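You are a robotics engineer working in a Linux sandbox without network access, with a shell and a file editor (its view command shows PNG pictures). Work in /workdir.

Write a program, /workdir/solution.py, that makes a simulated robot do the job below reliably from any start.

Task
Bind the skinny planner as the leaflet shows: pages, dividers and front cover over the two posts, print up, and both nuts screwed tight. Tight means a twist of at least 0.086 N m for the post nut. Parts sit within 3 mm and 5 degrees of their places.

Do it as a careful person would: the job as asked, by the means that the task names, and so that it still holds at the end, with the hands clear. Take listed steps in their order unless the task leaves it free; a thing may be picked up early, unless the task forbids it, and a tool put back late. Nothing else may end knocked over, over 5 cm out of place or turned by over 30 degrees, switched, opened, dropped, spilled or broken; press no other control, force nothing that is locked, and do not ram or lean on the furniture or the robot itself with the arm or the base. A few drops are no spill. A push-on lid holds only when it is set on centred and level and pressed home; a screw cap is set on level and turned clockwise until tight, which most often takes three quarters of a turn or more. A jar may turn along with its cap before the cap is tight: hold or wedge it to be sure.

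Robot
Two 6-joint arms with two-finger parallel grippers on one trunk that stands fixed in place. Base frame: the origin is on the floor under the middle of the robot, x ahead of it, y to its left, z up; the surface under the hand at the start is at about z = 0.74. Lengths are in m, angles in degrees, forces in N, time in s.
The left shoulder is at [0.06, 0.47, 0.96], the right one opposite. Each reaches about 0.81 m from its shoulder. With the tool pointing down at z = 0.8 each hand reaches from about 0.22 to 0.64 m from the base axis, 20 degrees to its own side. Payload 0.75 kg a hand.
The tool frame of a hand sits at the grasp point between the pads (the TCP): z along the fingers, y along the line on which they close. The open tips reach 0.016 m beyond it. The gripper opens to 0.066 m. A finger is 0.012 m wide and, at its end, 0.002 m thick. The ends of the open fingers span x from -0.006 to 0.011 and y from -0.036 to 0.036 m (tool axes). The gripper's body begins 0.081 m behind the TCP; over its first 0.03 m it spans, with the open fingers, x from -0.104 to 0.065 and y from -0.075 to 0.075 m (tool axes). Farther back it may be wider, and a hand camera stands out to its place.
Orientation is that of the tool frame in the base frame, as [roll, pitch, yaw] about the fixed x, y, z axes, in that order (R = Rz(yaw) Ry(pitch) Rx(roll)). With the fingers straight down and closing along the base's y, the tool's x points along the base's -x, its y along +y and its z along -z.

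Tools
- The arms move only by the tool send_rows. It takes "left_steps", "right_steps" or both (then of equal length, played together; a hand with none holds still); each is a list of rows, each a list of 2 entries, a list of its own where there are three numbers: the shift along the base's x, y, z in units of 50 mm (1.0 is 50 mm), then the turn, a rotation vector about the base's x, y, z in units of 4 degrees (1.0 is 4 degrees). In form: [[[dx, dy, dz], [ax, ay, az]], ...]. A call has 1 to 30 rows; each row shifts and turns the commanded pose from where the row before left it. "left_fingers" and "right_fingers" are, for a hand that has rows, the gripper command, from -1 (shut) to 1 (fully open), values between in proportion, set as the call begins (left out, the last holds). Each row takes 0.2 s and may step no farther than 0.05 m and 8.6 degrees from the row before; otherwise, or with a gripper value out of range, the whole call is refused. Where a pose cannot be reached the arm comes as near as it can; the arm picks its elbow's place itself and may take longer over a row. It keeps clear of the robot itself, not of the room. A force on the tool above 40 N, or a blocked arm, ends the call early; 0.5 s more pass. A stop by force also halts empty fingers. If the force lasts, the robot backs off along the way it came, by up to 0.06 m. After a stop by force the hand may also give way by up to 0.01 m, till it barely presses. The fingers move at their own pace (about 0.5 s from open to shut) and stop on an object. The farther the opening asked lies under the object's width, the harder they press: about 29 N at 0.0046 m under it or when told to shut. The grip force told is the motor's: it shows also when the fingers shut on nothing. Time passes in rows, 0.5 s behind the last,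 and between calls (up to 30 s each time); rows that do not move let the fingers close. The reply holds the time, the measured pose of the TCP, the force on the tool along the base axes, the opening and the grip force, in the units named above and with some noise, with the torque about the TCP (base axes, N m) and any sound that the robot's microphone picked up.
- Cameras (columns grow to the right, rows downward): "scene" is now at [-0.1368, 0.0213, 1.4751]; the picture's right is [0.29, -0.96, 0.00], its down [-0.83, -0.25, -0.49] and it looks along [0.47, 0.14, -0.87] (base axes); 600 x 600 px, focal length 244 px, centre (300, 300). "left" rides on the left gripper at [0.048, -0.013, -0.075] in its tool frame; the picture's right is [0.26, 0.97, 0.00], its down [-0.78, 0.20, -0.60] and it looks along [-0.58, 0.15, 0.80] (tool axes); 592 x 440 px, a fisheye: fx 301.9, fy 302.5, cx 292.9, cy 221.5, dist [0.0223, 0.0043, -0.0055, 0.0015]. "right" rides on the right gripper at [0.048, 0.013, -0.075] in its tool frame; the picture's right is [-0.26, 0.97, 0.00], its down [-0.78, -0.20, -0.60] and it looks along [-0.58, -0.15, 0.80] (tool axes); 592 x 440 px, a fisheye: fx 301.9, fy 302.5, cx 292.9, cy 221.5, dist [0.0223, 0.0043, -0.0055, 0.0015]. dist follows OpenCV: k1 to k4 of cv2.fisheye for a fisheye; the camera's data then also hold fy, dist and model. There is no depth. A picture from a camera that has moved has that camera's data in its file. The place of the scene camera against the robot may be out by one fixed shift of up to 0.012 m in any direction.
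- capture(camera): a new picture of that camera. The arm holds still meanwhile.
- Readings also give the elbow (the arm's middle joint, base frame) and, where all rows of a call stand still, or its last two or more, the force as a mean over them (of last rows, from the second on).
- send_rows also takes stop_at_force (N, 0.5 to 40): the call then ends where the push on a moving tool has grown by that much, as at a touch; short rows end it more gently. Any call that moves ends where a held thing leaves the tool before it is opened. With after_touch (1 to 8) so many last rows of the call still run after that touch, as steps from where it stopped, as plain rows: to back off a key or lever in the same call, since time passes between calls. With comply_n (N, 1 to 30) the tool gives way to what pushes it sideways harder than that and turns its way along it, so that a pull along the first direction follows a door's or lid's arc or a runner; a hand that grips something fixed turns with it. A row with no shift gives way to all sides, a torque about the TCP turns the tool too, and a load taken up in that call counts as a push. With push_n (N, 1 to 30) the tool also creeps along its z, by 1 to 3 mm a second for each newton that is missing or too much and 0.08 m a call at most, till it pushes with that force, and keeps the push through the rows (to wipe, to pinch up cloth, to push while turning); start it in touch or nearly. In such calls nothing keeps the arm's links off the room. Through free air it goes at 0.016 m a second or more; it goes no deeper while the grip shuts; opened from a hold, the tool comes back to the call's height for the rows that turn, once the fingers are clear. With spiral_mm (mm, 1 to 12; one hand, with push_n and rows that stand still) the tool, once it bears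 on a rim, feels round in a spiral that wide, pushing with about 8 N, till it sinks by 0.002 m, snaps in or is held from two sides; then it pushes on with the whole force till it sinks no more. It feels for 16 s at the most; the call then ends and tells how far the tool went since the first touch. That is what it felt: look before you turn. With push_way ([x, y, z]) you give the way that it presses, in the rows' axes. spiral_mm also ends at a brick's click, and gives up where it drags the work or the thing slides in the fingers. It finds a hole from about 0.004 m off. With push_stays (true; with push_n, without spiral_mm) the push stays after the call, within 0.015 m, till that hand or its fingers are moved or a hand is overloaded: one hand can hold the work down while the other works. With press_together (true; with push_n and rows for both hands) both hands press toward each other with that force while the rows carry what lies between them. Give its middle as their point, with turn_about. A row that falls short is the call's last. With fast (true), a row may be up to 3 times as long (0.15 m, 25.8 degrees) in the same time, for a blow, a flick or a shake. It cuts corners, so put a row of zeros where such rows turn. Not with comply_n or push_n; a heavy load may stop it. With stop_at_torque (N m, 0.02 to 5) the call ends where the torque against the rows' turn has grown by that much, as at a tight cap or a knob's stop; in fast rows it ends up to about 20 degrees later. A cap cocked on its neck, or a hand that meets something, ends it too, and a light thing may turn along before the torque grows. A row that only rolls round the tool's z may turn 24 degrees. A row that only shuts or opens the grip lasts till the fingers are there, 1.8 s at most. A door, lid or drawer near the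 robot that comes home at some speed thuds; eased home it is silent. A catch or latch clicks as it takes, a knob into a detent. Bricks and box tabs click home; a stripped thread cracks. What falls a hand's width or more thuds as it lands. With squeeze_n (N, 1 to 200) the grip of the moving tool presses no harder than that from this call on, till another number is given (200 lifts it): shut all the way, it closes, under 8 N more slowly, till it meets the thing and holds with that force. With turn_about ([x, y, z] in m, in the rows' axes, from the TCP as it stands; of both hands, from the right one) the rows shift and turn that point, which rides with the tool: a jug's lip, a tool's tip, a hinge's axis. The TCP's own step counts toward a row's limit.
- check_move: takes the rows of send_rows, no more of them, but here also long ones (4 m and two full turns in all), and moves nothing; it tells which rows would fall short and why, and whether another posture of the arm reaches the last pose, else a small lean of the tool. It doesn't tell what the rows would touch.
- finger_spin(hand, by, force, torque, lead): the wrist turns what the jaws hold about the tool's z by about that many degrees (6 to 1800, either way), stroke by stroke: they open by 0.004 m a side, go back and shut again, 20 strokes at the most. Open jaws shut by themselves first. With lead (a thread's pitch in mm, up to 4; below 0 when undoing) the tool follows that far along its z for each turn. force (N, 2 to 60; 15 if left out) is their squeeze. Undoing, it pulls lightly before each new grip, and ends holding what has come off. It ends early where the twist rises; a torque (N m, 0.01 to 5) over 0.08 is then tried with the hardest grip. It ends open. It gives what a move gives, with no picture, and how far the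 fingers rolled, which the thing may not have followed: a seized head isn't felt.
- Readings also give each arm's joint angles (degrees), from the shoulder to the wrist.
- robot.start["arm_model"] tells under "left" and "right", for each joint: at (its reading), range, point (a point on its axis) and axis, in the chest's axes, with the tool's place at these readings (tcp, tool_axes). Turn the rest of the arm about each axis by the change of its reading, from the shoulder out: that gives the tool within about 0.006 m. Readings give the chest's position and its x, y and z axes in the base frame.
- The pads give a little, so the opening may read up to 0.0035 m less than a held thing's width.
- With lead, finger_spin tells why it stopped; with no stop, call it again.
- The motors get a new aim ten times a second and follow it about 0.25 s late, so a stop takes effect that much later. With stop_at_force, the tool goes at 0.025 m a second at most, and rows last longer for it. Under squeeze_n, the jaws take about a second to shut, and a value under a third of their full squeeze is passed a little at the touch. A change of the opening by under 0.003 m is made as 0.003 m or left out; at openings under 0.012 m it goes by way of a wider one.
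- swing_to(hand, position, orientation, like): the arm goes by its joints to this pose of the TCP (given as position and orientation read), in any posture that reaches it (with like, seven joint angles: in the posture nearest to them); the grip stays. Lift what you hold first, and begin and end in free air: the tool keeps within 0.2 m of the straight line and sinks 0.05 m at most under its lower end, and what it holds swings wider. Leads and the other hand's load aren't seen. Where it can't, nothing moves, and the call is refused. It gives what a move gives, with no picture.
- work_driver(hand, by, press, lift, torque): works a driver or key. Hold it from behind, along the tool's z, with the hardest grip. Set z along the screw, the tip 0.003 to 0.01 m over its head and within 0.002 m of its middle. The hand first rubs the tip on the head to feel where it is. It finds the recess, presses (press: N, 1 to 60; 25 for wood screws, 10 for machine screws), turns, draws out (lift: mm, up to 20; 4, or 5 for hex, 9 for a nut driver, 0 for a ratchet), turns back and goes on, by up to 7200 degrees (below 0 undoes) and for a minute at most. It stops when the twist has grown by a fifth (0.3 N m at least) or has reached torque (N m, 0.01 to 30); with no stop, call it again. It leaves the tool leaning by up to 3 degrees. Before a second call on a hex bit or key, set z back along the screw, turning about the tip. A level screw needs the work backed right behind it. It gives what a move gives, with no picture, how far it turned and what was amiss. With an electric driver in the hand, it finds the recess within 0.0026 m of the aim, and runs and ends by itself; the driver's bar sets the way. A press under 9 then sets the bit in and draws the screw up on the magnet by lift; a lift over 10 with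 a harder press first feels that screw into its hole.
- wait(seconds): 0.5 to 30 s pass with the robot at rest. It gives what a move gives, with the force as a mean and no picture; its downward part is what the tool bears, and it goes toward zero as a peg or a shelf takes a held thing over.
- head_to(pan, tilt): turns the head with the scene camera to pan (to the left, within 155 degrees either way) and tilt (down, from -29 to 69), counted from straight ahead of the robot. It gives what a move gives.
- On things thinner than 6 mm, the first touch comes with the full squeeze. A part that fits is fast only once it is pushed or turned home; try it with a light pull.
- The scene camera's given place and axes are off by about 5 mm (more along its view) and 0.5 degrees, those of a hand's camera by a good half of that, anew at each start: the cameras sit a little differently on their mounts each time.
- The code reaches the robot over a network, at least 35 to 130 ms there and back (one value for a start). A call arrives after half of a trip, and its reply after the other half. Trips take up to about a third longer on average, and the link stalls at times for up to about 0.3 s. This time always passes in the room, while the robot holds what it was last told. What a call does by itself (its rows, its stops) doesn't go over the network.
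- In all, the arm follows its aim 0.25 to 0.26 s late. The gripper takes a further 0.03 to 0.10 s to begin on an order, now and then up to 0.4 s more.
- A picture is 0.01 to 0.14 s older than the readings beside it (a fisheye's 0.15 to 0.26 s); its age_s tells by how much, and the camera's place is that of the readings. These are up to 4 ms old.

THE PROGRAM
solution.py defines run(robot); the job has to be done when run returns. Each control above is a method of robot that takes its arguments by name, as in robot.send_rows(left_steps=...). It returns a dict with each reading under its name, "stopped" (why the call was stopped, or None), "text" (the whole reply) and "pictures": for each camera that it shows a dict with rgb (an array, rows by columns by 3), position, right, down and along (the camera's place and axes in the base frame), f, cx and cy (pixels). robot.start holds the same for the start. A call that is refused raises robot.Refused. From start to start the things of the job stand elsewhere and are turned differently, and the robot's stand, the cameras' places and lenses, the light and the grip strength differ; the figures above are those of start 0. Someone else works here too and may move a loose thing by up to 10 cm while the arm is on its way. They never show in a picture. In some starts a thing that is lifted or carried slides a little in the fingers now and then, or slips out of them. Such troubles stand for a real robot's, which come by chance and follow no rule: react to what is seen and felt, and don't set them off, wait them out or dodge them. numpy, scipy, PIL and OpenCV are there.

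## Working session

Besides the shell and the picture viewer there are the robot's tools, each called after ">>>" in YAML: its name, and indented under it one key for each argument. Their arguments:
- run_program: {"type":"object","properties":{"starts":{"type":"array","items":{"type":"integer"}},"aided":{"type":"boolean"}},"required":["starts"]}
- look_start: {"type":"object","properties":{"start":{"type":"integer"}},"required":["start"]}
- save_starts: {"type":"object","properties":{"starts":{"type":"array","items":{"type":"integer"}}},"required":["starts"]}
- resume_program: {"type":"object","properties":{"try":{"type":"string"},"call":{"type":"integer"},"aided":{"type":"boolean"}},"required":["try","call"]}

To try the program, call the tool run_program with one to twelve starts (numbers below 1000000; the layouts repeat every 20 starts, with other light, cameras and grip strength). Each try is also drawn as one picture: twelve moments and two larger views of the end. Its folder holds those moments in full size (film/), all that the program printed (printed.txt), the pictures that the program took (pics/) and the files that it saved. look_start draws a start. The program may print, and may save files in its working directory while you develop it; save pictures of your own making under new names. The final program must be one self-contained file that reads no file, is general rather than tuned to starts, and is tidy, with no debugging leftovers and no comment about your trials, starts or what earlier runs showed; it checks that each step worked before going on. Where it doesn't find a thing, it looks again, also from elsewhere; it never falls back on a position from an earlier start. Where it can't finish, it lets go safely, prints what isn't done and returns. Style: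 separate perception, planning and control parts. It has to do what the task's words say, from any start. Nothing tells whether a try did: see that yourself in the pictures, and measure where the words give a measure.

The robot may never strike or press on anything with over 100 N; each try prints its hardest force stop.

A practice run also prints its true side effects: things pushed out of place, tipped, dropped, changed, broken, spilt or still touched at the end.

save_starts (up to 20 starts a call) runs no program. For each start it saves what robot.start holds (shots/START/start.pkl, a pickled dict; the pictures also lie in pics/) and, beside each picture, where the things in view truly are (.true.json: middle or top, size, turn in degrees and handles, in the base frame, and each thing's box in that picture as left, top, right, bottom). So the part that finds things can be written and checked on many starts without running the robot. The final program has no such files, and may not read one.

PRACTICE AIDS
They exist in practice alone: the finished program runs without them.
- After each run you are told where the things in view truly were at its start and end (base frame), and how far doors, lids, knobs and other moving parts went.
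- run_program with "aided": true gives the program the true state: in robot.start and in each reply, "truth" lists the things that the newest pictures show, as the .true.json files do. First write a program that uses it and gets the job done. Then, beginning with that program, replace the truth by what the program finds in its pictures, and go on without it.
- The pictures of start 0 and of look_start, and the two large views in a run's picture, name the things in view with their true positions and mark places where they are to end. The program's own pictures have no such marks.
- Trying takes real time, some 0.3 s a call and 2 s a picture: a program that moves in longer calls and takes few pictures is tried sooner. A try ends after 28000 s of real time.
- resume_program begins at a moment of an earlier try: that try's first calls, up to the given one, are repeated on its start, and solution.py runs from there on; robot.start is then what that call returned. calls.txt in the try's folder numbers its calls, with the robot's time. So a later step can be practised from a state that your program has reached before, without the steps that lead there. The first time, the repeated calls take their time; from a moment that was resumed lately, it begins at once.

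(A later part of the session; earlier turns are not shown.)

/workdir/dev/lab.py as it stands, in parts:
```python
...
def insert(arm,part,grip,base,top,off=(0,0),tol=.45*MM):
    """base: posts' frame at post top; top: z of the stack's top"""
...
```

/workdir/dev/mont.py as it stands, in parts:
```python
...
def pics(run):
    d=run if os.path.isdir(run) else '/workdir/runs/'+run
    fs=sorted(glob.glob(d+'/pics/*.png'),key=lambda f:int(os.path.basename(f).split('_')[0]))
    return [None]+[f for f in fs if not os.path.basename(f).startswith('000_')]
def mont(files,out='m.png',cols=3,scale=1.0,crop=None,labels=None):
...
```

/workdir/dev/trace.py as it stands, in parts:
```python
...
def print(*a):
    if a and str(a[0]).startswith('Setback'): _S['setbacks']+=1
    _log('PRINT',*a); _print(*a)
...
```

>>> run_program:
  starts: [700,701,702,703,704,705,706,707,708,709,710,711]
  aided: false

```text
start 700: the program ran to its end; ended at 2147 s after 1401 calls; force stops 0; side effects: none; picture: runs/033_start700/film.png
truly, at the start (base frame, m): back cover middle [0.342, 0.254, 0.757], turned -20.0 degrees; note page block middle [0.325, 0.515, 0.76], turned -92.0 degrees; teal tab divider middle [0.344, -0.141, 0.759], turned -95.0 degrees; week page block middle [0.322, 0.429, 0.76], turned -92.0 degrees; orange tab divider middle [0.358, 0.031, 0.759], turned -95.0 degrees; month page block middle [0.327, 0.601, 0.76], turned -92.0 degrees; striped front cover middle [0.345, -0.055, 0.759], turned -95.0 degrees; post nut middle [0.227, 0.422, 0.751], turned -62.0 degrees; post nut middle [0.241, -0.046, 0.751], turned 85.0 degrees; cover tray middle [0.33, -0.053, 0.749], turned -95.0 degrees; folded teal t-shirt middle [0.53, -0.405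, 0.771], turned -89.0 degrees; folded teal t-shirt middle [0.54, -0.401, 0.75], turned -91.0 degrees; planner leaflet middle [0.645, 0.236, 0.873], turned -100.0 degrees
truly, at the end (base frame, m): back cover middle [0.352, 0.335, 0.757], turned -166.0 degrees; note page block middle [0.352, 0.335, 0.745], turned -168.0 degrees; teal tab divider middle [0.353, 0.33, 0.749], turned -168.0 degrees; week page block middle [0.352, 0.335, 0.753], turned -168.0 degrees; orange tab divider middle [0.353, 0.33, 0.757], turned -167.0 degrees; month page block middle [0.351, 0.336, 0.761], turned -167.0 degrees; striped front cover middle [0.351, 0.336, 0.765], turned -167.0 degrees; post nut middle [0.361, 0.375, 0.772], turned -27.0 degrees; post nut middle [0.378, 0.305, 0.772], turned -169.0 degrees; page tray middle [0.311, 0.529, 0.749], turned -89.0 degrees; folded teal t-shirt middle [0.53, -0.405, 0.771], turned -89.0 degrees; folded teal t-shirt middle [0.54, -0.401, 0.75], turned -91.0 degrees; cover tray middle [0.331, -0.053, 0.749], turned -95.0 degrees; planner leaflet middle [0.645, 0.236, 0.873], turned -100.0 degrees
Setback: the fingers didn't close on the nut.
The planner is bound and both nuts are tight.

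start 701: the program ran to its end; ended at 1851 s after 1175 calls; force stops 0; side effects: none; picture: runs/033_start701/film.png
truly, at the start (base frame, m): back cover middle [0.439, 0.24, 0.757], turned 125.0 degrees; note page block middle [0.387, 0.571, 0.76], turned -97.0 degrees; teal tab divider middle [0.385, -0.123, 0.759], turned -87.0 degrees; week page block middle [0.377, 0.486, 0.76], turned -97.0 degrees; orange tab divider middle [0.376, 0.049, 0.759], turned -87.0 degrees; month page block middle [0.398, 0.657, 0.76], turned -97.0 degrees; striped front cover middle [0.375, -0.037, 0.759], turned -87.0 degrees; post nut middle [0.286, 0.523, 0.751], turned -22.0 degrees; post nut middle [0.287, -0.033, 0.751], turned 138.0 degrees; cover tray middle [0.36, -0.038, 0.749], turned -87.0 degrees; planner leaflet middle [0.686, 0.274, 0.873], turned -82.0 degrees; folded teal t-shirt middle [0.58, -0.355, 0.771], turned -89.0 degrees; folded teal t-shirt middle [0.59, -0.351, 0.75], turned -91.0 degrees; page tray middle [0.372, 0.573, 0.749], turned -97.0 degrees
truly, at the end (base frame, m): back cover middle [0.372, 0.385, 0.757], turned -135.0 degrees; note page block middle [0.371, 0.385, 0.745], turned -137.0 degrees; teal tab divider middle [0.376, 0.381, 0.749], turned -137.0 degrees; week page block middle [0.372, 0.385, 0.753], turned -137.0 degrees; orange tab divider middle [0.375, 0.381, 0.757], turned -137.0 degrees; month page block middle [0.371, 0.385, 0.761], turned -137.0 degrees; striped front cover middle [0.371, 0.385, 0.765], turned -137.0 degrees; post nut middle [0.36, 0.423, 0.772], turned -80.0 degrees; post nut middle [0.41, 0.372, 0.772], turned -156.0 degrees; page tray middle [0.373, 0.576, 0.749], turned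 -97.0 degrees; folded teal t-shirt middle [0.58, -0.355, 0.771], turned -89.0 degrees; folded teal t-shirt middle [0.59, -0.351, 0.75], turned -91.0 degrees; planner leaflet middle [0.686, 0.274, 0.873], turned -82.0 degrees; cover tray middle [0.36, -0.038, 0.749], turned -87.0 degrees
Setback: the planner turns along with the nut.
The planner is bound and both nuts are tight.

start 702: the program ran to its end; ended at 1593 s after 1094 calls; force stops 0; side effects: none; picture: runs/033_start702/film.png
truly, at the start (base frame, m): back cover middle [0.419, 0.195, 0.757], turned -165.0 degrees; note page block middle [0.326, 0.487, 0.76], turned -88.0 degrees; teal tab divider middle [0.361, -0.145, 0.759], turned -93.0 degrees; week page block middle [0.329, 0.401, 0.76], turned -88.0 degrees; orange tab divider middle [0.371, 0.026, 0.759], turned -93.0 degrees; month page block middle [0.323, 0.573, 0.76], turned -88.0 degrees; striped front cover middle [0.36, -0.059, 0.759], turned -93.0 degrees; post nut middle [0.241, 0.453, 0.751], turned 52.0 degrees; post nut middle [0.255, -0.053, 0.751], turned 87.0 degrees; cover tray middle [0.345, -0.058, 0.749], turned -93.0 degrees; planner leaflet middle [0.634, 0.226, 0.873], turned -85.0 degrees; folded teal t-shirt middle [0.53, -0.405, 0.771], turned -89.0 degrees; folded teal t-shirt middle [0.54, -0.401, 0.75], turned -91.0 degrees
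truly, at the end (base frame, m): back cover middle [0.344, 0.294, 0.757], turned 104.0 degrees; note page block middle [0.344, 0.293, 0.745], turned 104.0 degrees; teal tab divider middle [0.339, 0.292, 0.749], turned 104.0 degrees; week page block middle [0.344, 0.293, 0.753], turned 104.0 degrees; orange tab divider middle [0.338, 0.292, 0.757], turned 104.0 degrees; month page block middle [0.344, 0.294, 0.761], turned 104.0 degrees; striped front cover middle [0.344, 0.294, 0.765], turned 104.0 degrees; post nut middle [0.384, 0.285, 0.772], turned 180.0 degrees; post nut middle [0.314, 0.268, 0.772], turned -105.0 degrees; page tray middle [0.311, 0.486, 0.749], turned -88.0 degrees; folded teal t-shirt middle [0.53, -0.405, 0.771], turned -89.0 degrees; folded teal t-shirt middle [0.54, -0.401, 0.75], turned -91.0 degrees; planner leaflet middle [0.634, 0.226, 0.873], turned -85.0 degrees; cover tray middle [0.345, -0.058, 0.749], turned -94.0 degrees
Setback: the front cover sits too deep between the fingers.
The planner is bound and both nuts are tight.

start 703: the program ran to its end; ended at 1887 s after 1141 calls; force stops 0; side effects: none; picture: runs/033_start703/film.png
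truly, at the start (base frame, m): back cover middle [0.391, 0.192, 0.757], turned -122.0 degrees; note page block middle [0.388, 0.49, 0.76], turned -91.0 degrees; teal tab divider middle [0.412, -0.163, 0.759], turned -82.0 degrees; week page block middle [0.387, 0.404, 0.76], turned -91.0 degrees; orange tab divider middle [0.389, 0.008, 0.759], turned -82.0 degrees; month page block middle [0.39, 0.576, 0.76], turned -91.0 degrees; striped front cover middle [0.395, -0.078, 0.759], turned -82.0 degrees; post nut middle [0.294, 0.419, 0.751], turned 158.0 degrees; post nut middle [0.291, -0.093, 0.751], turned 98.0 degrees; cover tray middle [0.38, -0.08, 0.749], turned -82.0 degrees; planner leaflet middle [0.664, 0.165, 0.873], turned -86.0 degrees
truly, at the end (base frame, m): back cover middle [0.371, 0.223, 0.757], turned 164.0 degrees; note page block middle [0.371, 0.223, 0.745], turned 164.0 degrees; teal tab divider middle [0.369, 0.218, 0.749], turned 163.0 degrees; week page block middle [0.371, 0.224, 0.753], turned 163.0 degrees; orange tab divider middle [0.369, 0.219, 0.757], turned 163.0 degrees; striped front cover middle [0.371, 0.225, 0.765], turned 163.0 degrees; post nut middle [0.398, 0.253, 0.772], turned -60.0 degrees; post nut middle [0.379, 0.184, 0.772], turned 109.0 degrees; page tray middle [0.373, 0.49, 0.749], turned -91.0 degrees; folded teal t-shirt middle [0.58, -0.455, 0.771], turned -89.0 degrees; folded teal t-shirt middle [0.59, -0.451, 0.75], turned -91.0 degrees; cover tray middle [0.38, -0.08, 0.749], turned -82.0 degrees
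The planner is bound and both nuts are tight.

start 704: the program ran to its end; ended at 1862 s after 1168 calls; force stops 0; side effects: none; picture: runs/033_start704/film.png
truly, at the start (base frame, m): back cover middle [0.448, 0.162, 0.757], turned -100.0 degrees; note page block middle [0.397, 0.43, 0.76], turned -88.0 degrees; teal tab divider middle [0.399, -0.21, 0.759], turned -83.0 degrees; week page block middle [0.399, 0.344, 0.76], turned -88.0 degrees; orange tab divider middle [0.379, -0.039, 0.759], turned -83.0 degrees; month page block middle [0.394, 0.516, 0.76], turned -88.0 degrees; striped front cover middle [0.384, -0.125, 0.759], turned -83.0 degrees; post nut middle [0.282, 0.386, 0.751], turned 23.0 degrees; post nut middle [0.279, -0.137, 0.751], turned 97.0 degrees; cover tray middle [0.369, -0.127, 0.749], turned -83.0 degrees; folded teal t-shirt middle [0.58, -0.455, 0.771], turned -89.0 degrees; folded teal t-shirt middle [0.59, -0.451, 0.75], turned -91.0 degrees
truly, at the end (base frame, m): back cover middle [0.427, 0.209, 0.757], turned 162.0 degrees; note page block middle [0.427, 0.21, 0.745], turned 161.0 degrees; teal tab divider middle [0.424, 0.204, 0.749], turned 161.0 degrees; week page block middle [0.427, 0.21, 0.753], turned 161.0 degrees; orange tab divider middle [0.426, 0.204, 0.757], turned 161.0 degrees; month page block middle [0.427, 0.21, 0.761], turned 161.0 degrees; striped front cover middle [0.427, 0.21, 0.765], turned 161.0 degrees; post nut middle [0.456, 0.238, 0.772], turned 158.0 degrees; post nut middle [0.433, 0.169, 0.772], turned -69.0 degrees; page tray middle [0.382, 0.429, 0.749], turned -88.0 degrees; cover tray middle [0.369, -0.127, 0.749], turned -83.0 degrees; folded teal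 t-shirt middle [0.58, -0.455, 0.771], turned -89.0 degrees; folded teal t-shirt middle [0.59, -0.451, 0.75], turned -91.0 degrees
The planner is bound and both nuts are tight.

start 705: the program ran to its end; ended at 1985 s after 1234 calls; force stops 0; side effects: none; picture: runs/033_start705/film.png
truly, at the start (base frame, m): back cover middle [0.462, 0.265, 0.757], turned 32.0 degrees; note page block middle [0.44, 0.489, 0.76], turned -90.0 degrees; teal tab divider middle [0.426, -0.152, 0.759], turned -95.0 degrees; week page block middle [0.44, 0.403, 0.76], turned -90.0 degrees; orange tab divider middle [0.441, 0.02, 0.759], turned -95.0 degrees; month page block middle [0.44, 0.575, 0.76], turned -90.0 degrees; striped front cover middle [0.428, -0.065, 0.759], turned -95.0 degrees; post nut middle [0.335, 0.489, 0.751], turned 90.0 degrees; post nut middle [0.324, -0.057, 0.751], turned 85.0 degrees; cover tray middle [0.413, -0.064, 0.749], turned -95.0 degrees
truly, at the end (base frame, m): back cover middle [0.459, 0.305, 0.757], turned -130.0 degrees; teal tab divider middle [0.463, 0.302, 0.749], turned -129.0 degrees; orange tab divider middle [0.464, 0.302, 0.757], turned -130.0 degrees; striped front cover middle [0.46, 0.306, 0.765], turned -130.0 degrees; post nut middle [0.443, 0.343, 0.772], turned -82.0 degrees; post nut middle [0.498, 0.297, 0.772], turned 57.0 degrees; page tray middle [0.426, 0.494, 0.749], turned -90.0 degrees; folded teal t-shirt middle [0.63, -0.405, 0.771], turned -89.0 degrees; folded teal t-shirt middle [0.64, -0.401, 0.75], turned -91.0 degrees; cover tray middle [0.414, -0.063, 0.749], turned -95.0 degrees
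The planner is bound and both nuts are tight.

start 706: the program ran to its end; ended at 1672 s after 1044 calls; force stops 0; side effects: none; picture: runs/033_start706/film.png
truly, at the start (base frame, m): back cover middle [0.334, 0.305, 0.757], turned -89.0 degrees; note page block middle [0.352, 0.599, 0.76], turned -82.0 degrees; teal tab divider middle [0.36, -0.104, 0.759], turned -88.0 degrees; week page block middle [0.363, 0.514, 0.76], turned -82.0 degrees; orange tab divider middle [0.355, 0.068, 0.759], turned -88.0 degrees; month page block middle [0.34, 0.684, 0.76], turned -82.0 degrees; striped front cover middle [0.352, -0.018, 0.759], turned -88.0 degrees; post nut middle [0.249, 0.57, 0.751], turned -76.0 degrees; post nut middle [0.264, -0.038, 0.751], turned 110.0 degrees; cover tray middle [0.337, -0.018, 0.749], turned -88.0 degrees; planner leaflet middle [0.643, 0.262, 0.873], turned -83.0 degrees; page tray middle [0.337, 0.597, 0.749], turned -82.0 degrees; folded teal t-shirt middle [0.53, -0.355, 0.771], turned -89.0 degrees
truly, at the end (base frame, m): back cover middle [0.341, 0.315, 0.757], turned 156.0 degrees; note page block middle [0.342, 0.315, 0.745], turned 155.0 degrees; teal tab divider middle [0.339, 0.31, 0.749], turned 155.0 degrees; week page block middle [0.342, 0.316, 0.753], turned 155.0 degrees; orange tab divider middle [0.339, 0.31, 0.757], turned 155.0 degrees; month page block middle [0.342, 0.315, 0.761], turned 155.0 degrees; striped front cover middle [0.342, 0.316, 0.765], turned 155.0 degrees; post nut middle [0.344, 0.274, 0.772], turned -80.0 degrees; page tray middle [0.337, 0.597, 0.749], turned -82.0 degrees; folded teal t-shirt middle [0.53, -0.355, 0.771], turned -89.0 degrees; folded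 teal t-shirt middle [0.54, -0.351, 0.75], turned -91.0 degrees; planner leaflet middle [0.643, 0.262, 0.873], turned -83.0 degrees
Setback: the front cover sits too deep between the fingers.
The planner is bound and both nuts are tight.

start 707: the program ran to its end; ended at 1559 s after 992 calls; force stops 0; side effects: none; picture: runs/033_start707/film.png
truly, at the start (base frame, m): back cover middle [0.446, 0.244, 0.757], turned -100.0 degrees; note page block middle [0.41, 0.509, 0.76], turned -87.0 degrees; teal tab divider middle [0.385, -0.057, 0.759], turned -95.0 degrees; week page block middle [0.413, 0.424, 0.76], turned -87.0 degrees; orange tab divider middle [0.401, 0.114, 0.759], turned -95.0 degrees; month page block middle [0.406, 0.595, 0.76], turned -87.0 degrees; striped front cover middle [0.388, 0.029, 0.759], turned -95.0 degrees; post nut middle [0.313, 0.419, 0.751], turned 38.0 degrees; post nut middle [0.283, 0.039, 0.751], turned 85.0 degrees; cover tray middle [0.373, 0.031, 0.749], turned -95.0 degrees; planner leaflet middle [0.657, 0.283, 0.873], turned -89.0 degrees; page tray middle [0.395, 0.509, 0.749], turned -87.0 degrees
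truly, at the end (base frame, m): back cover middle [0.427, 0.252, 0.757], turned -176.0 degrees; note page block middle [0.427, 0.251, 0.745], turned -176.0 degrees; teal tab divider middle [0.428, 0.247, 0.749], turned -176.0 degrees; week page block middle [0.428, 0.252, 0.753], turned -176.0 degrees; orange tab divider middle [0.428, 0.246, 0.757], turned -176.0 degrees; month page block middle [0.428, 0.252, 0.761], turned -176.0 degrees; striped front cover middle [0.428, 0.253, 0.765], turned -176.0 degrees; post nut middle [0.443, 0.29, 0.772], turned 133.0 degrees; post nut middle [0.448, 0.218, 0.772], turned -94.0 degrees; page tray middle [0.395, 0.509, 0.749], turned -87.0 degrees; folded teal t-shirt middle [0.58, -0.355, 0.771], turned -89.0 degrees; folded teal t-shirt middle [0.59, -0.351, 0.75], turned -91.0 degrees; planner leaflet middle [0.657, 0.283, 0.873], turned -89.0 degrees; cover tray middle [0.373, 0.03, 0.749], turned -95.0 degrees
Setback: the fingers didn't close on the nut.
The planner is bound and both nuts are tight.

start 708: the program ran to its end; ended at 1676 s after 1108 calls; force stops 0; side effects: none; picture: runs/033_start708/film.png
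truly, at the start (base frame, m): back cover middle [0.35, 0.26, 0.757], turned -73.0 degrees; note page block middle [0.353, 0.491, 0.76], turned -89.0 degrees; teal tab divider middle [0.349, -0.097, 0.759], turned -94.0 degrees; week page block middle [0.354, 0.405, 0.76], turned -89.0 degrees; orange tab divider middle [0.362, 0.074, 0.759], turned -94.0 degrees; month page block middle [0.352, 0.577, 0.76], turned -89.0 degrees; striped front cover middle [0.35, -0.011, 0.759], turned -94.0 degrees; post nut middle [0.252, 0.397, 0.751], turned -167.0 degrees; post nut middle [0.246, -0.003, 0.751], turned 86.0 degrees; cover tray middle [0.335, -0.01, 0.749], turned -94.0 degrees; planner leaflet middle [0.618, 0.238, 0.873], turned -91.0 degrees; page tray middle [0.338, 0.491, 0.749], turned -89.0 degrees
truly, at the end (base frame, m): back cover middle [0.332, 0.306, 0.757], turned 178.0 degrees; teal tab divider middle [0.332, 0.301, 0.749], turned 177.0 degrees; week page block middle [0.332, 0.306, 0.753], turned 177.0 degrees; orange tab divider middle [0.332, 0.301, 0.757], turned 177.0 degrees; month page block middle [0.332, 0.307, 0.761], turned 177.0 degrees; striped front cover middle [0.332, 0.308, 0.765], turned 177.0 degrees; post nut middle [0.352, 0.342, 0.772], turned -24.0 degrees; post nut middle [0.35, 0.27, 0.772], turned -107.0 degrees; page tray middle [0.337, 0.496, 0.749], turned -90.0 degrees; folded teal t-shirt middle [0.53, -0.405, 0.771], turned -89.0 degrees; folded teal t-shirt middle [0.54, -0.401, 0.75], turned -91.0 degrees; planner leaflet middle [0.618, 0.238, 0.873], turned -91.0 degrees
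The planner is bound and both nuts are tight.

start 709: the program ran to its end; ended at 1405 s after 927 calls; force stops 0; side effects: none; picture: runs/033_start709/film.png
truly, at the start (base frame, m): back cover middle [0.38, 0.185, 0.757], turned -117.0 degrees; note page block middle [0.391, 0.455, 0.76], turned -90.0 degrees; teal tab divider middle [0.41, -0.107, 0.759], turned -90.0 degrees; week page block middle [0.391, 0.369, 0.76], turned -90.0 degrees; orange tab divider middle [0.411, 0.065, 0.759], turned -90.0 degrees; month page block middle [0.391, 0.541, 0.76], turned -90.0 degrees; striped front cover middle [0.405, -0.021, 0.759], turned -90.0 degrees; post nut middle [0.271, 0.42, 0.751], turned -90.0 degrees; post nut middle [0.3, -0.02, 0.751], turned 90.0 degrees; cover tray middle [0.39, -0.021, 0.749], turned -90.0 degrees; planner leaflet middle [0.66, 0.222, 0.873], turned -85.0 degrees; page tray middle [0.376, 0.455, 0.749], turned -90.0 degrees
truly, at the end (base frame, m): back cover middle [0.353, 0.234, 0.757], turned 154.0 degrees; note page block middle [0.354, 0.234, 0.745], turned 154.0 degrees; teal tab divider middle [0.351, 0.229, 0.749], turned 153.0 degrees; week page block middle [0.354, 0.235, 0.753], turned 153.0 degrees; orange tab divider middle [0.351, 0.229, 0.757], turned 153.0 degrees; month page block middle [0.353, 0.234, 0.761], turned 153.0 degrees; striped front cover middle [0.354, 0.235, 0.765], turned 153.0 degrees; post nut middle [0.386, 0.258, 0.772], turned 21.0 degrees; post nut middle [0.354, 0.193, 0.772], turned -111.0 degrees; page tray middle [0.376, 0.455, 0.749], turned -90.0 degrees; folded teal t-shirt middle [0.58, -0.404, 0.771], turned -89.0 degrees; folded teal t-shirt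 middle [0.59, -0.4, 0.75], turned -91.0 degrees; planner leaflet middle [0.66, 0.222, 0.873], turned -85.0 degrees
Setback: the fingers didn't get down round the teal divider.
The planner is bound and both nuts are tight.

start 710: the program ran to its end; ended at 1846 s after 1072 calls; force stops 0; side effects: none; picture: runs/033_start710/film.png
truly, at the start (base frame, m): back cover middle [0.379, 0.146, 0.757], turned 172.0 degrees; note page block middle [0.391, 0.451, 0.76], turned -82.0 degrees; teal tab divider middle [0.422, -0.257, 0.759], turned -83.0 degrees; week page block middle [0.404, 0.366, 0.76], turned -82.0 degrees; orange tab divider middle [0.402, -0.086, 0.759], turned -83.0 degrees; month page block middle [0.378, 0.536, 0.76], turned -82.0 degrees; striped front cover middle [0.406, -0.172, 0.759], turned -83.0 degrees; post nut middle [0.31, 0.418, 0.751], turned -95.0 degrees; post nut middle [0.302, -0.185, 0.751], turned 97.0 degrees; cover tray middle [0.391, -0.174, 0.749], turned -83.0 degrees; planner leaflet middle [0.7, 0.136, 0.873], turned -95.0 degrees; page tray middle [0.376, 0.449, 0.749], turned -82.0 degrees
truly, at the end (base frame, m): back cover middle [0.348, 0.245, 0.757], turned 68.0 degrees; teal tab divider middle [0.343, 0.247, 0.749], turned 68.0 degrees; week page block middle [0.348, 0.244, 0.753], turned 68.0 degrees; orange tab divider middle [0.343, 0.246, 0.757], turned 68.0 degrees; striped front cover middle [0.348, 0.244, 0.765], turned 68.0 degrees; post nut middle [0.375, 0.214, 0.772], turned -4.0 degrees; post nut middle [0.308, 0.241, 0.772], turned -58.0 degrees; page tray middle [0.376, 0.449, 0.749], turned -82.0 degrees; cover tray middle [0.39, -0.171, 0.749], turned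 -84.0 degrees; folded teal t-shirt middle [0.58, -0.505, 0.771], turned -89.0 degrees; folded teal t-shirt middle [0.59, -0.501, 0.75], turned -91.0 degrees
The planner is bound and both nuts are tight.

start 711: the program ran to its end; ended at 2052 s after 1363 calls; force stops 0; side effects: none; picture: runs/033_start711/film.png
truly, at the start (base frame, m): back cover middle [0.309, 0.19, 0.757], turned 97.0 degrees; note page block middle [0.362, 0.445, 0.76], turned -87.0 degrees; teal tab divider middle [0.34, -0.215, 0.759], turned -95.0 degrees; week page block middle [0.367, 0.359, 0.76], turned -87.0 degrees; orange tab divider middle [0.355, -0.044, 0.759], turned -95.0 degrees; month page block middle [0.358, 0.531, 0.76], turned -87.0 degrees; striped front cover middle [0.342, -0.129, 0.759], turned -95.0 degrees; post nut middle [0.278, 0.339, 0.751], turned -152.0 degrees; post nut middle [0.237, -0.12, 0.751], turned 85.0 degrees; cover tray middle [0.327, -0.128, 0.749], turned -95.0 degrees; planner leaflet middle [0.645, 0.169, 0.873], turned -88.0 degrees; page tray middle [0.347, 0.444, 0.749], turned -87.0 degrees
truly, at the end (base frame, m): back cover middle [0.317, 0.271, 0.757], turned -110.0 degrees; teal tab divider middle [0.322, 0.269, 0.749], turned -111.0 degrees; week page block middle [0.316, 0.271, 0.753], turned -111.0 degrees; orange tab divider middle [0.322, 0.269, 0.757], turned -111.0 degrees; striped front cover middle [0.316, 0.271, 0.765], turned -111.0 degrees; post nut middle [0.29, 0.301, 0.772], turned -78.0 degrees; post nut middle [0.357, 0.276, 0.772], turned -55.0 degrees; page tray middle [0.347, 0.45, 0.749], turned -88.0 degrees; folded teal t-shirt middle [0.53, -0.455, 0.771], turned -89.0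 degrees; folded teal t-shirt middle [0.54, -0.451, 0.75], turned -91.0 degrees; cover tray middle [0.327, -0.127, 0.749], turned -95.0 degrees
Setback: the teal divider sits askew between the fingers.
Setback: the left arm fell short (stopped in row 4 (left hand): the held thing left the tool; the commanded pose is now the measured one).
The planner is bound and both nuts are tight.
```

```bash
cd /workdir; ls runs/033_start706 runs/033_start706/film; head -5 runs/033_start706/calls.txt; tail -3 runs/033_start706/calls.txt; python - <<'EOF'
import sys,glob
sys.path.insert(0,'dev'); import mont
fs=[mont.pics('033_start%d'%s)[-1] for s in range(700,712)]
mont.mont(fs,'m.png',4,0.75,crop=(40,0,560,330),labels=[str(s) for s in range(700,712)])
EOF
```

```text
runs/033_start706:
calls.txt
film
film.png
pics
printed.txt
solution.py

runs/033_start706/film:
00_0s.png
01_44s.png
02_95s.png
03_143s.png
04_248s.png
05_382s.png
06_586s.png
07_763s.png
08_944s.png
09_1104s.png
10_1361s.png
11_1672s.png
1 1.2 s send_rows
2 1.3 s capture
3 2.6 s send_rows
4 2.7 s capture
5 5.4 s send_rows
1042 1666.7 s send_rows
1043 1667.9 s send_rows
1044 1672.4 s send_rows
```

View /workdir/m.png

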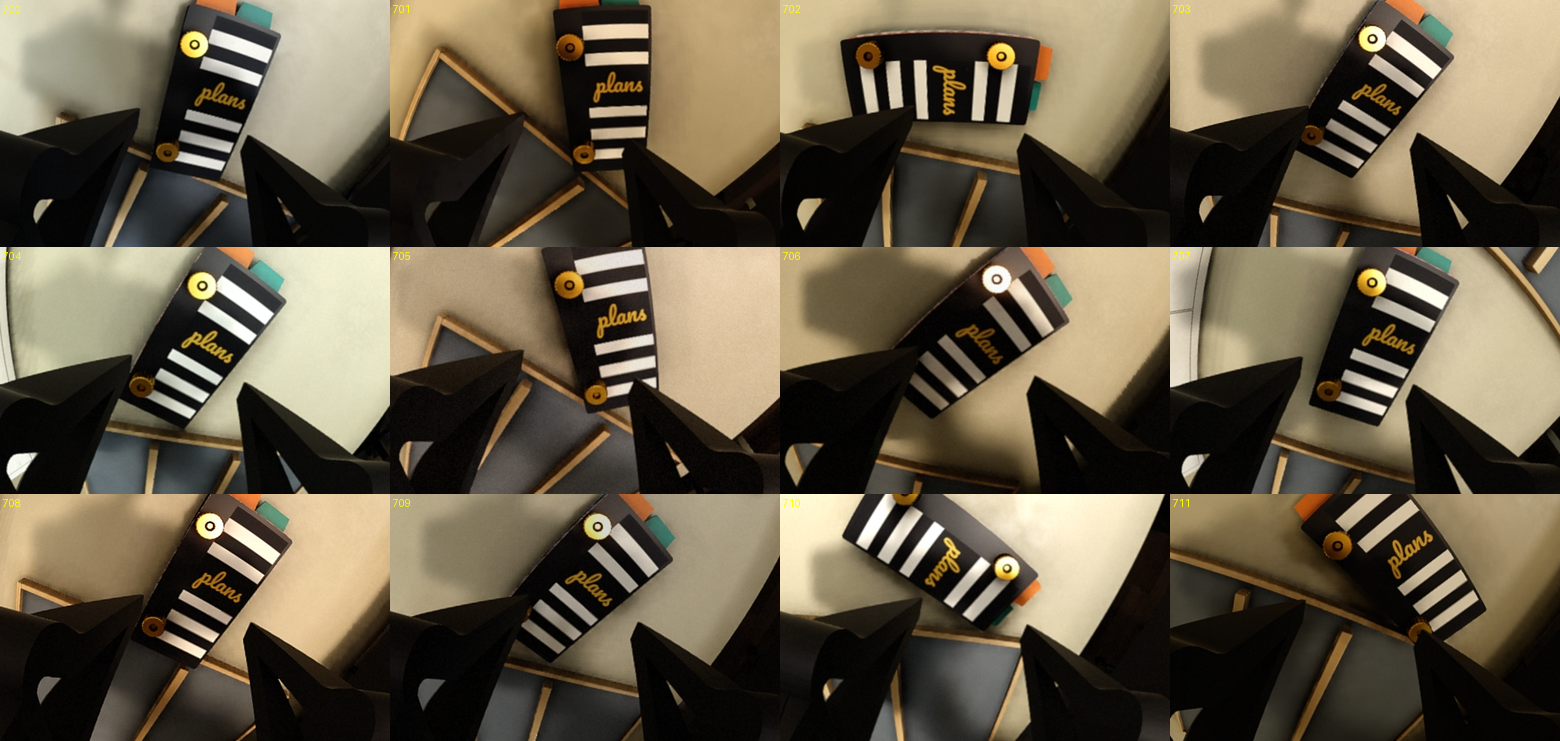

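View /workdir/runs/033_start706/film.png

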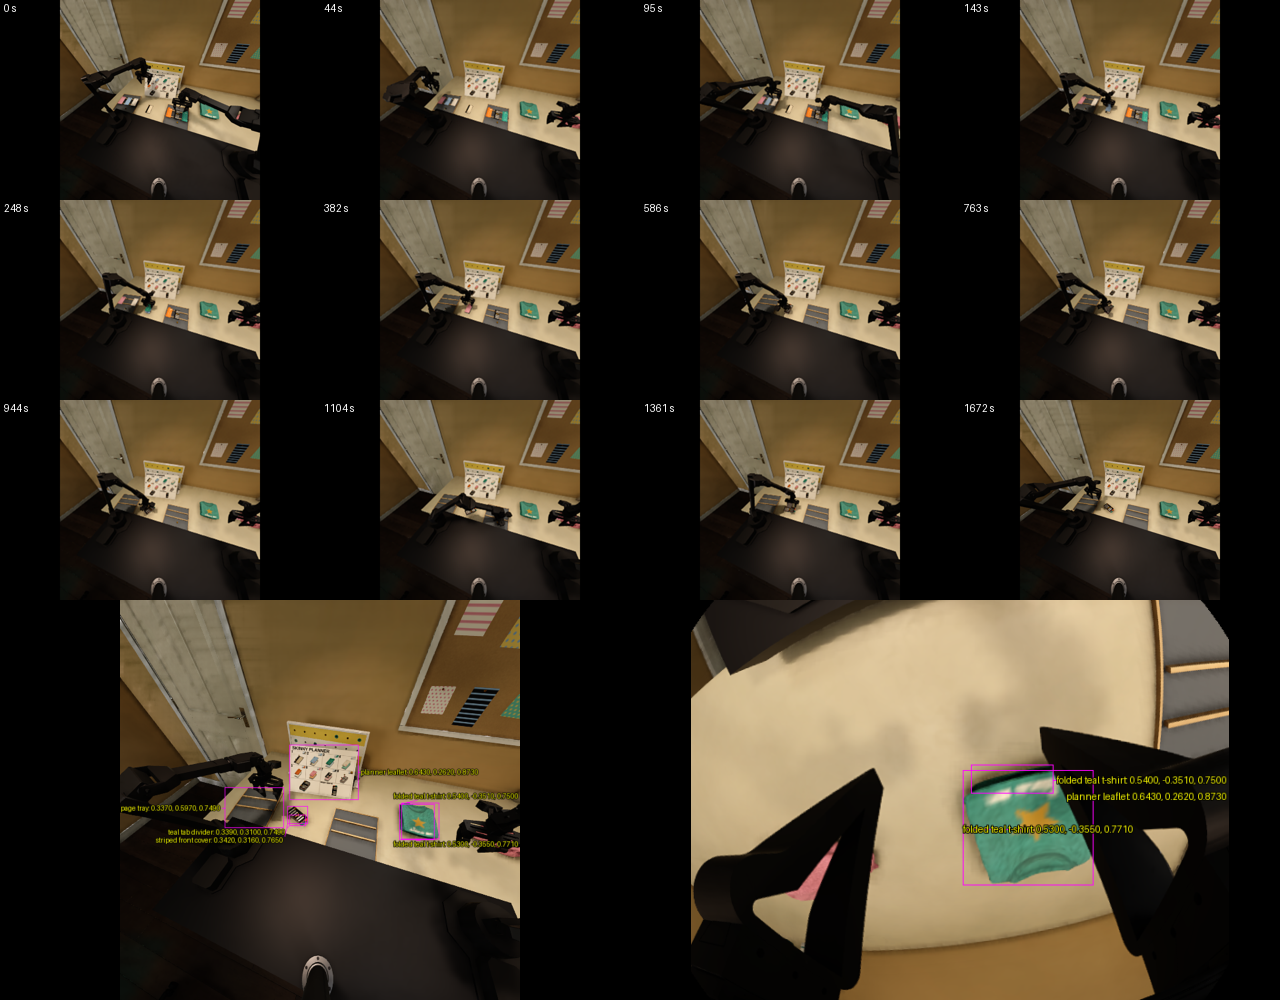

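```bash
cd /workdir; ls; cmp solution.py old/solution_033.py && echo same; ls tries 2>/dev/null | tail -20; cat dev/mont.py
```

```text
dev
layouts.txt
m.png
m1.png
old
pics
runs
shots
solution.py
src
start0
same
"""mont.py RUN cols scale p p p  (p = capture count column of trace.txt)"""
import sys,glob,os
from PIL import Image, ImageDraw
def pics(run):
    d=run if os.path.isdir(run) else '/workdir/runs/'+run
    fs=sorted(glob.glob(d+'/pics/*.png'),key=lambda f:int(os.path.basename(f).split('_')[0]))
    return [None]+[f for f in fs if not os.path.basename(f).startswith('000_')]
def mont(files,out='m.png',cols=3,scale=1.0,crop=None,labels=None):
    ims=[Image.open(f).convert('RGB') for f in files]
    if crop: ims=[i.crop(crop) for i in ims]
    w,h=max(i.width for i in ims),max(i.height for i in ims); w=int(w*scale);h=int(h*scale)
    W=Image.new('RGB',(cols*w,((len(ims)+cols-1)//cols)*h))
    for k,(i,f) in enumerate(zip(ims,labels or files)):
        i=i.resize((int(i.width*scale),int(i.height*scale)),Image.LANCZOS); ImageDraw.Draw(i).text((3,3),f.split('/')[-1],fill=(255,255,0))
        W.paste(i,((k%cols)*w,(k//cols)*h))
    W.save(out)
if __name__=='__main__':
    if os.path.exists('/workdir/m.png'): os.remove('/workdir/m.png')
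    P=pics(sys.argv[1]); cols=int(sys.argv[2]); sc=float(sys.argv[3])
    mont([P[int(n)] for n in sys.argv[4:]],'/workdir/m.png',cols,sc,labels=['p'+n for n in sys.argv[4:]])
```

```bash
cd /workdir; ls runs | tail -14; for s in 706 701 711; do echo == $s; cat runs/033_start$s/printed.txt; ls runs/033_start$s/pics | grep png | wc -l; done; tail -70 runs/033_start706/calls.txt | cut -c1-170
```

```text
032_start664
032_start671
033_start700
033_start701
033_start702
033_start703
033_start704
033_start705
033_start706
033_start707
033_start708
033_start709
033_start710
033_start711
== 706
Setback: the front cover sits too deep between the fingers.
The planner is bound and both nuts are tight.
176
== 701
Setback: the planner turns along with the nut.
The planner is bound and both nuts are tight.
207
== 711
Setback: the teal divider sits askew between the fingers.
Setback: the left arm fell short (stopped in row 4 (left hand): the held thing left the tool; the commanded pose is now the measured one).
The planner is bound and both nuts are tight.
284
975 1565.9 s send_rows
976 1567.4 s send_rows
977 1568.8 s send_rows
978 1570.0 s send_rows
979 1571.5 s send_rows
980 1575.0 s send_rows
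981 1575.8 s send_rows
982 1577.2 s send_rows
983 1578.1 s send_rows
984 1579.5 s send_rows
985 1580.6 s send_rows
986 1583.2 s send_rows
987 1584.0 s send_rows
988 1584.2 s capture
989 1587.0 s send_rows
990 1587.9 s send_rows
991 1588.0 s capture
992 1589.7 s send_rows
993 1591.1 s send_rows
994 1592.6 s send_rows
995 1593.8 s send_rows
996 1595.2 s send_rows
997 1601.0 s send_rows
998 1601.9 s send_rows
999 1603.3 s send_rows
1000 1604.1 s send_rows
1001 1605.6 s send_rows
1002 1606.8 s send_rows
1003 1609.4 s send_rows
1004 1610.3 s send_rows
1005 1610.4 s capture
1006 1610.5 s capture
1007 1613.1 s send_rows
1008 1614.5 s send_rows
1009 1616.1 s send_rows
1010 1617.4 s send_rows
1011 1618.8 s send_rows
1012 1623.1 s send_rows
1013 1623.9 s send_rows
1014 1625.3 s send_rows
1015 1626.3 s send_rows
1016 1627.7 s send_rows
1017 1628.9 s send_rows
1018 1631.6 s send_rows
1019 1632.4 s send_rows
1020 1632.5 s capture
1021 1635.4 s send_rows
1022 1636.3 s send_rows
1023 1636.4 s capture
1024 1638.0 s send_rows
1025 1639.5 s send_rows
1026 1640.9 s send_rows
1027 1642.1 s send_rows
1028 1643.6 s send_rows
1029 1649.4 s send_rows
1030 1650.2 s send_rows
1031 1651.5 s send_rows
1032 1652.3 s send_rows
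1033 1653.8 s send_rows
1034 1655.0 s send_rows
1035 1657.6 s send_rows
1036 1658.5 s send_rows
1037 1658.7 s capture
1038 1660.1 s send_rows
1039 1664.6 s send_rows
1040 1664.7 s capture
1041 1664.8 s capture
1042 1666.7 s send_rows
1043 1667.9 s send_rows
1044 1672.4 s send_rows
```

```bash
cd /workdir; python dev/mont.py 033_start706 3 0.8 $(python - <<'E'
import sys; sys.path.insert(0,'dev')
import mont
P=mont.pics('033_start706'); n=len(P)-1
print(*[n-k for k in (16,12,8,4,1,0)])
E
); ls runs/033_start706/film
```

```text
00_0s.png
01_44s.png
02_95s.png
03_143s.png
04_248s.png
05_382s.png
06_586s.png
07_763s.png
08_944s.png
09_1104s.png
10_1361s.png
11_1672s.png
```

View /workdir/m.png

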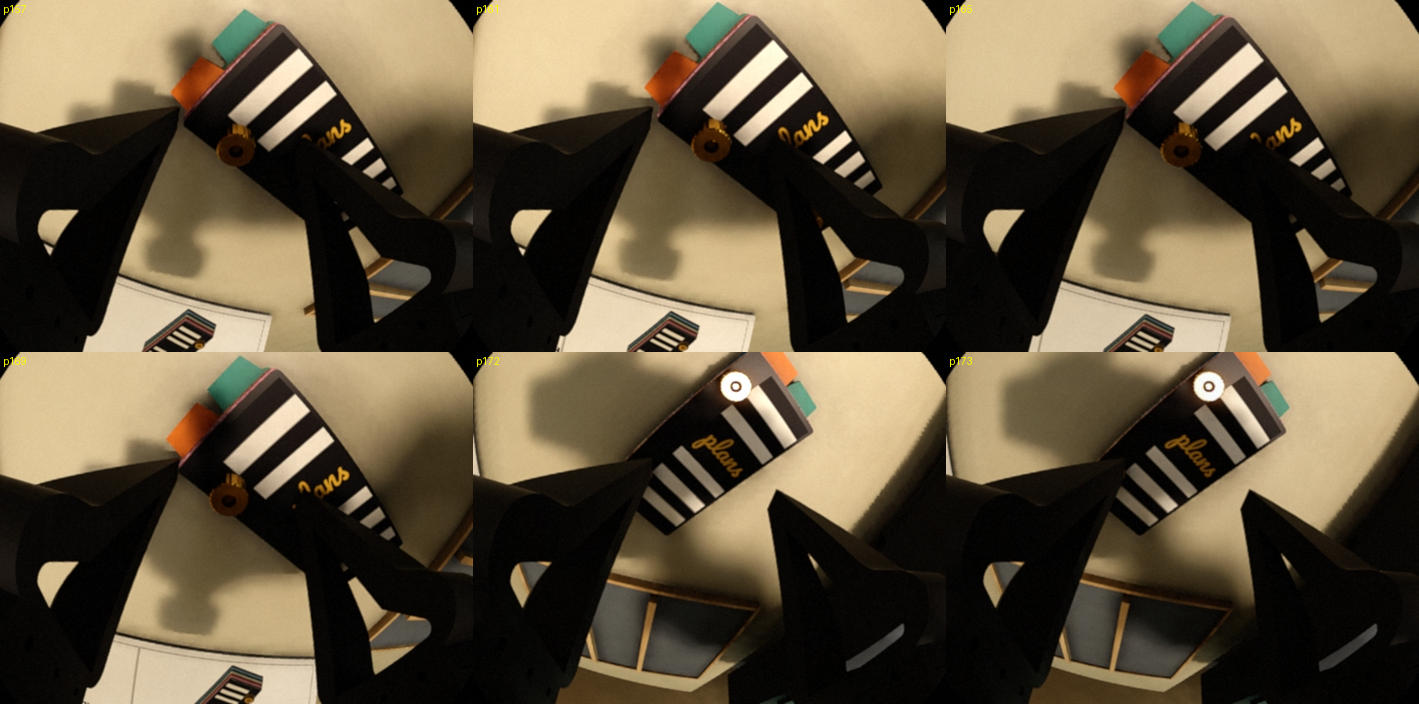

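```bash
cd /workdir; python dev/mont.py 033_start706 5 0.55 118 122 126 130 133 136 138 140 142 144 146 148 150 152 154
```

```text
(no output)
```

View /workdir/m.png

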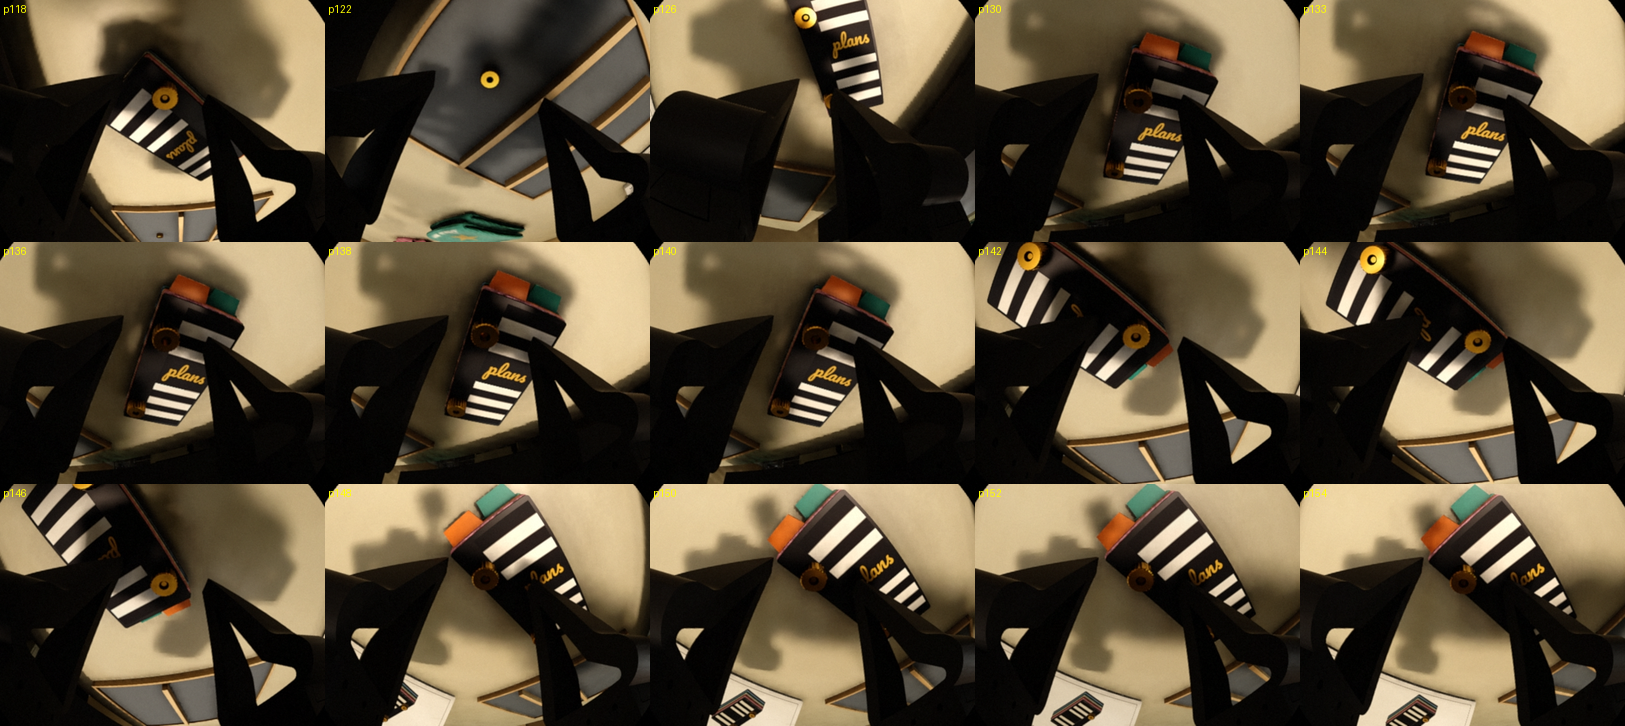

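```bash
cd /workdir; grep -n -i "tight" solution.py | head -50; echo; ls runs/033_start711; grep -n -i "left the tool\|stopped" runs/033_start711/calls.txt | head
```

```text
938:        """How far the tightest joint is from its stop, a straight elbow or a straight wrist."""
1762:        self.nuts_tight = set()
2218:    def tighten(self, post):
2232:                raise Setback("the nut doesn't get tight")
2254:        self.tighten(post)
2257:        self.nuts_tight.add(post)
2293:        return sheets + [f"nut {post + 1} not tight" for post in range(len(POSTS)) if post not in self.nuts_tight]
2300:    print("Not done: " + ", ".join(undone) + "." if undone else "The planner is bound and both nuts are tight.")

calls.txt
film
film.png
pics
printed.txt
solution.py
```

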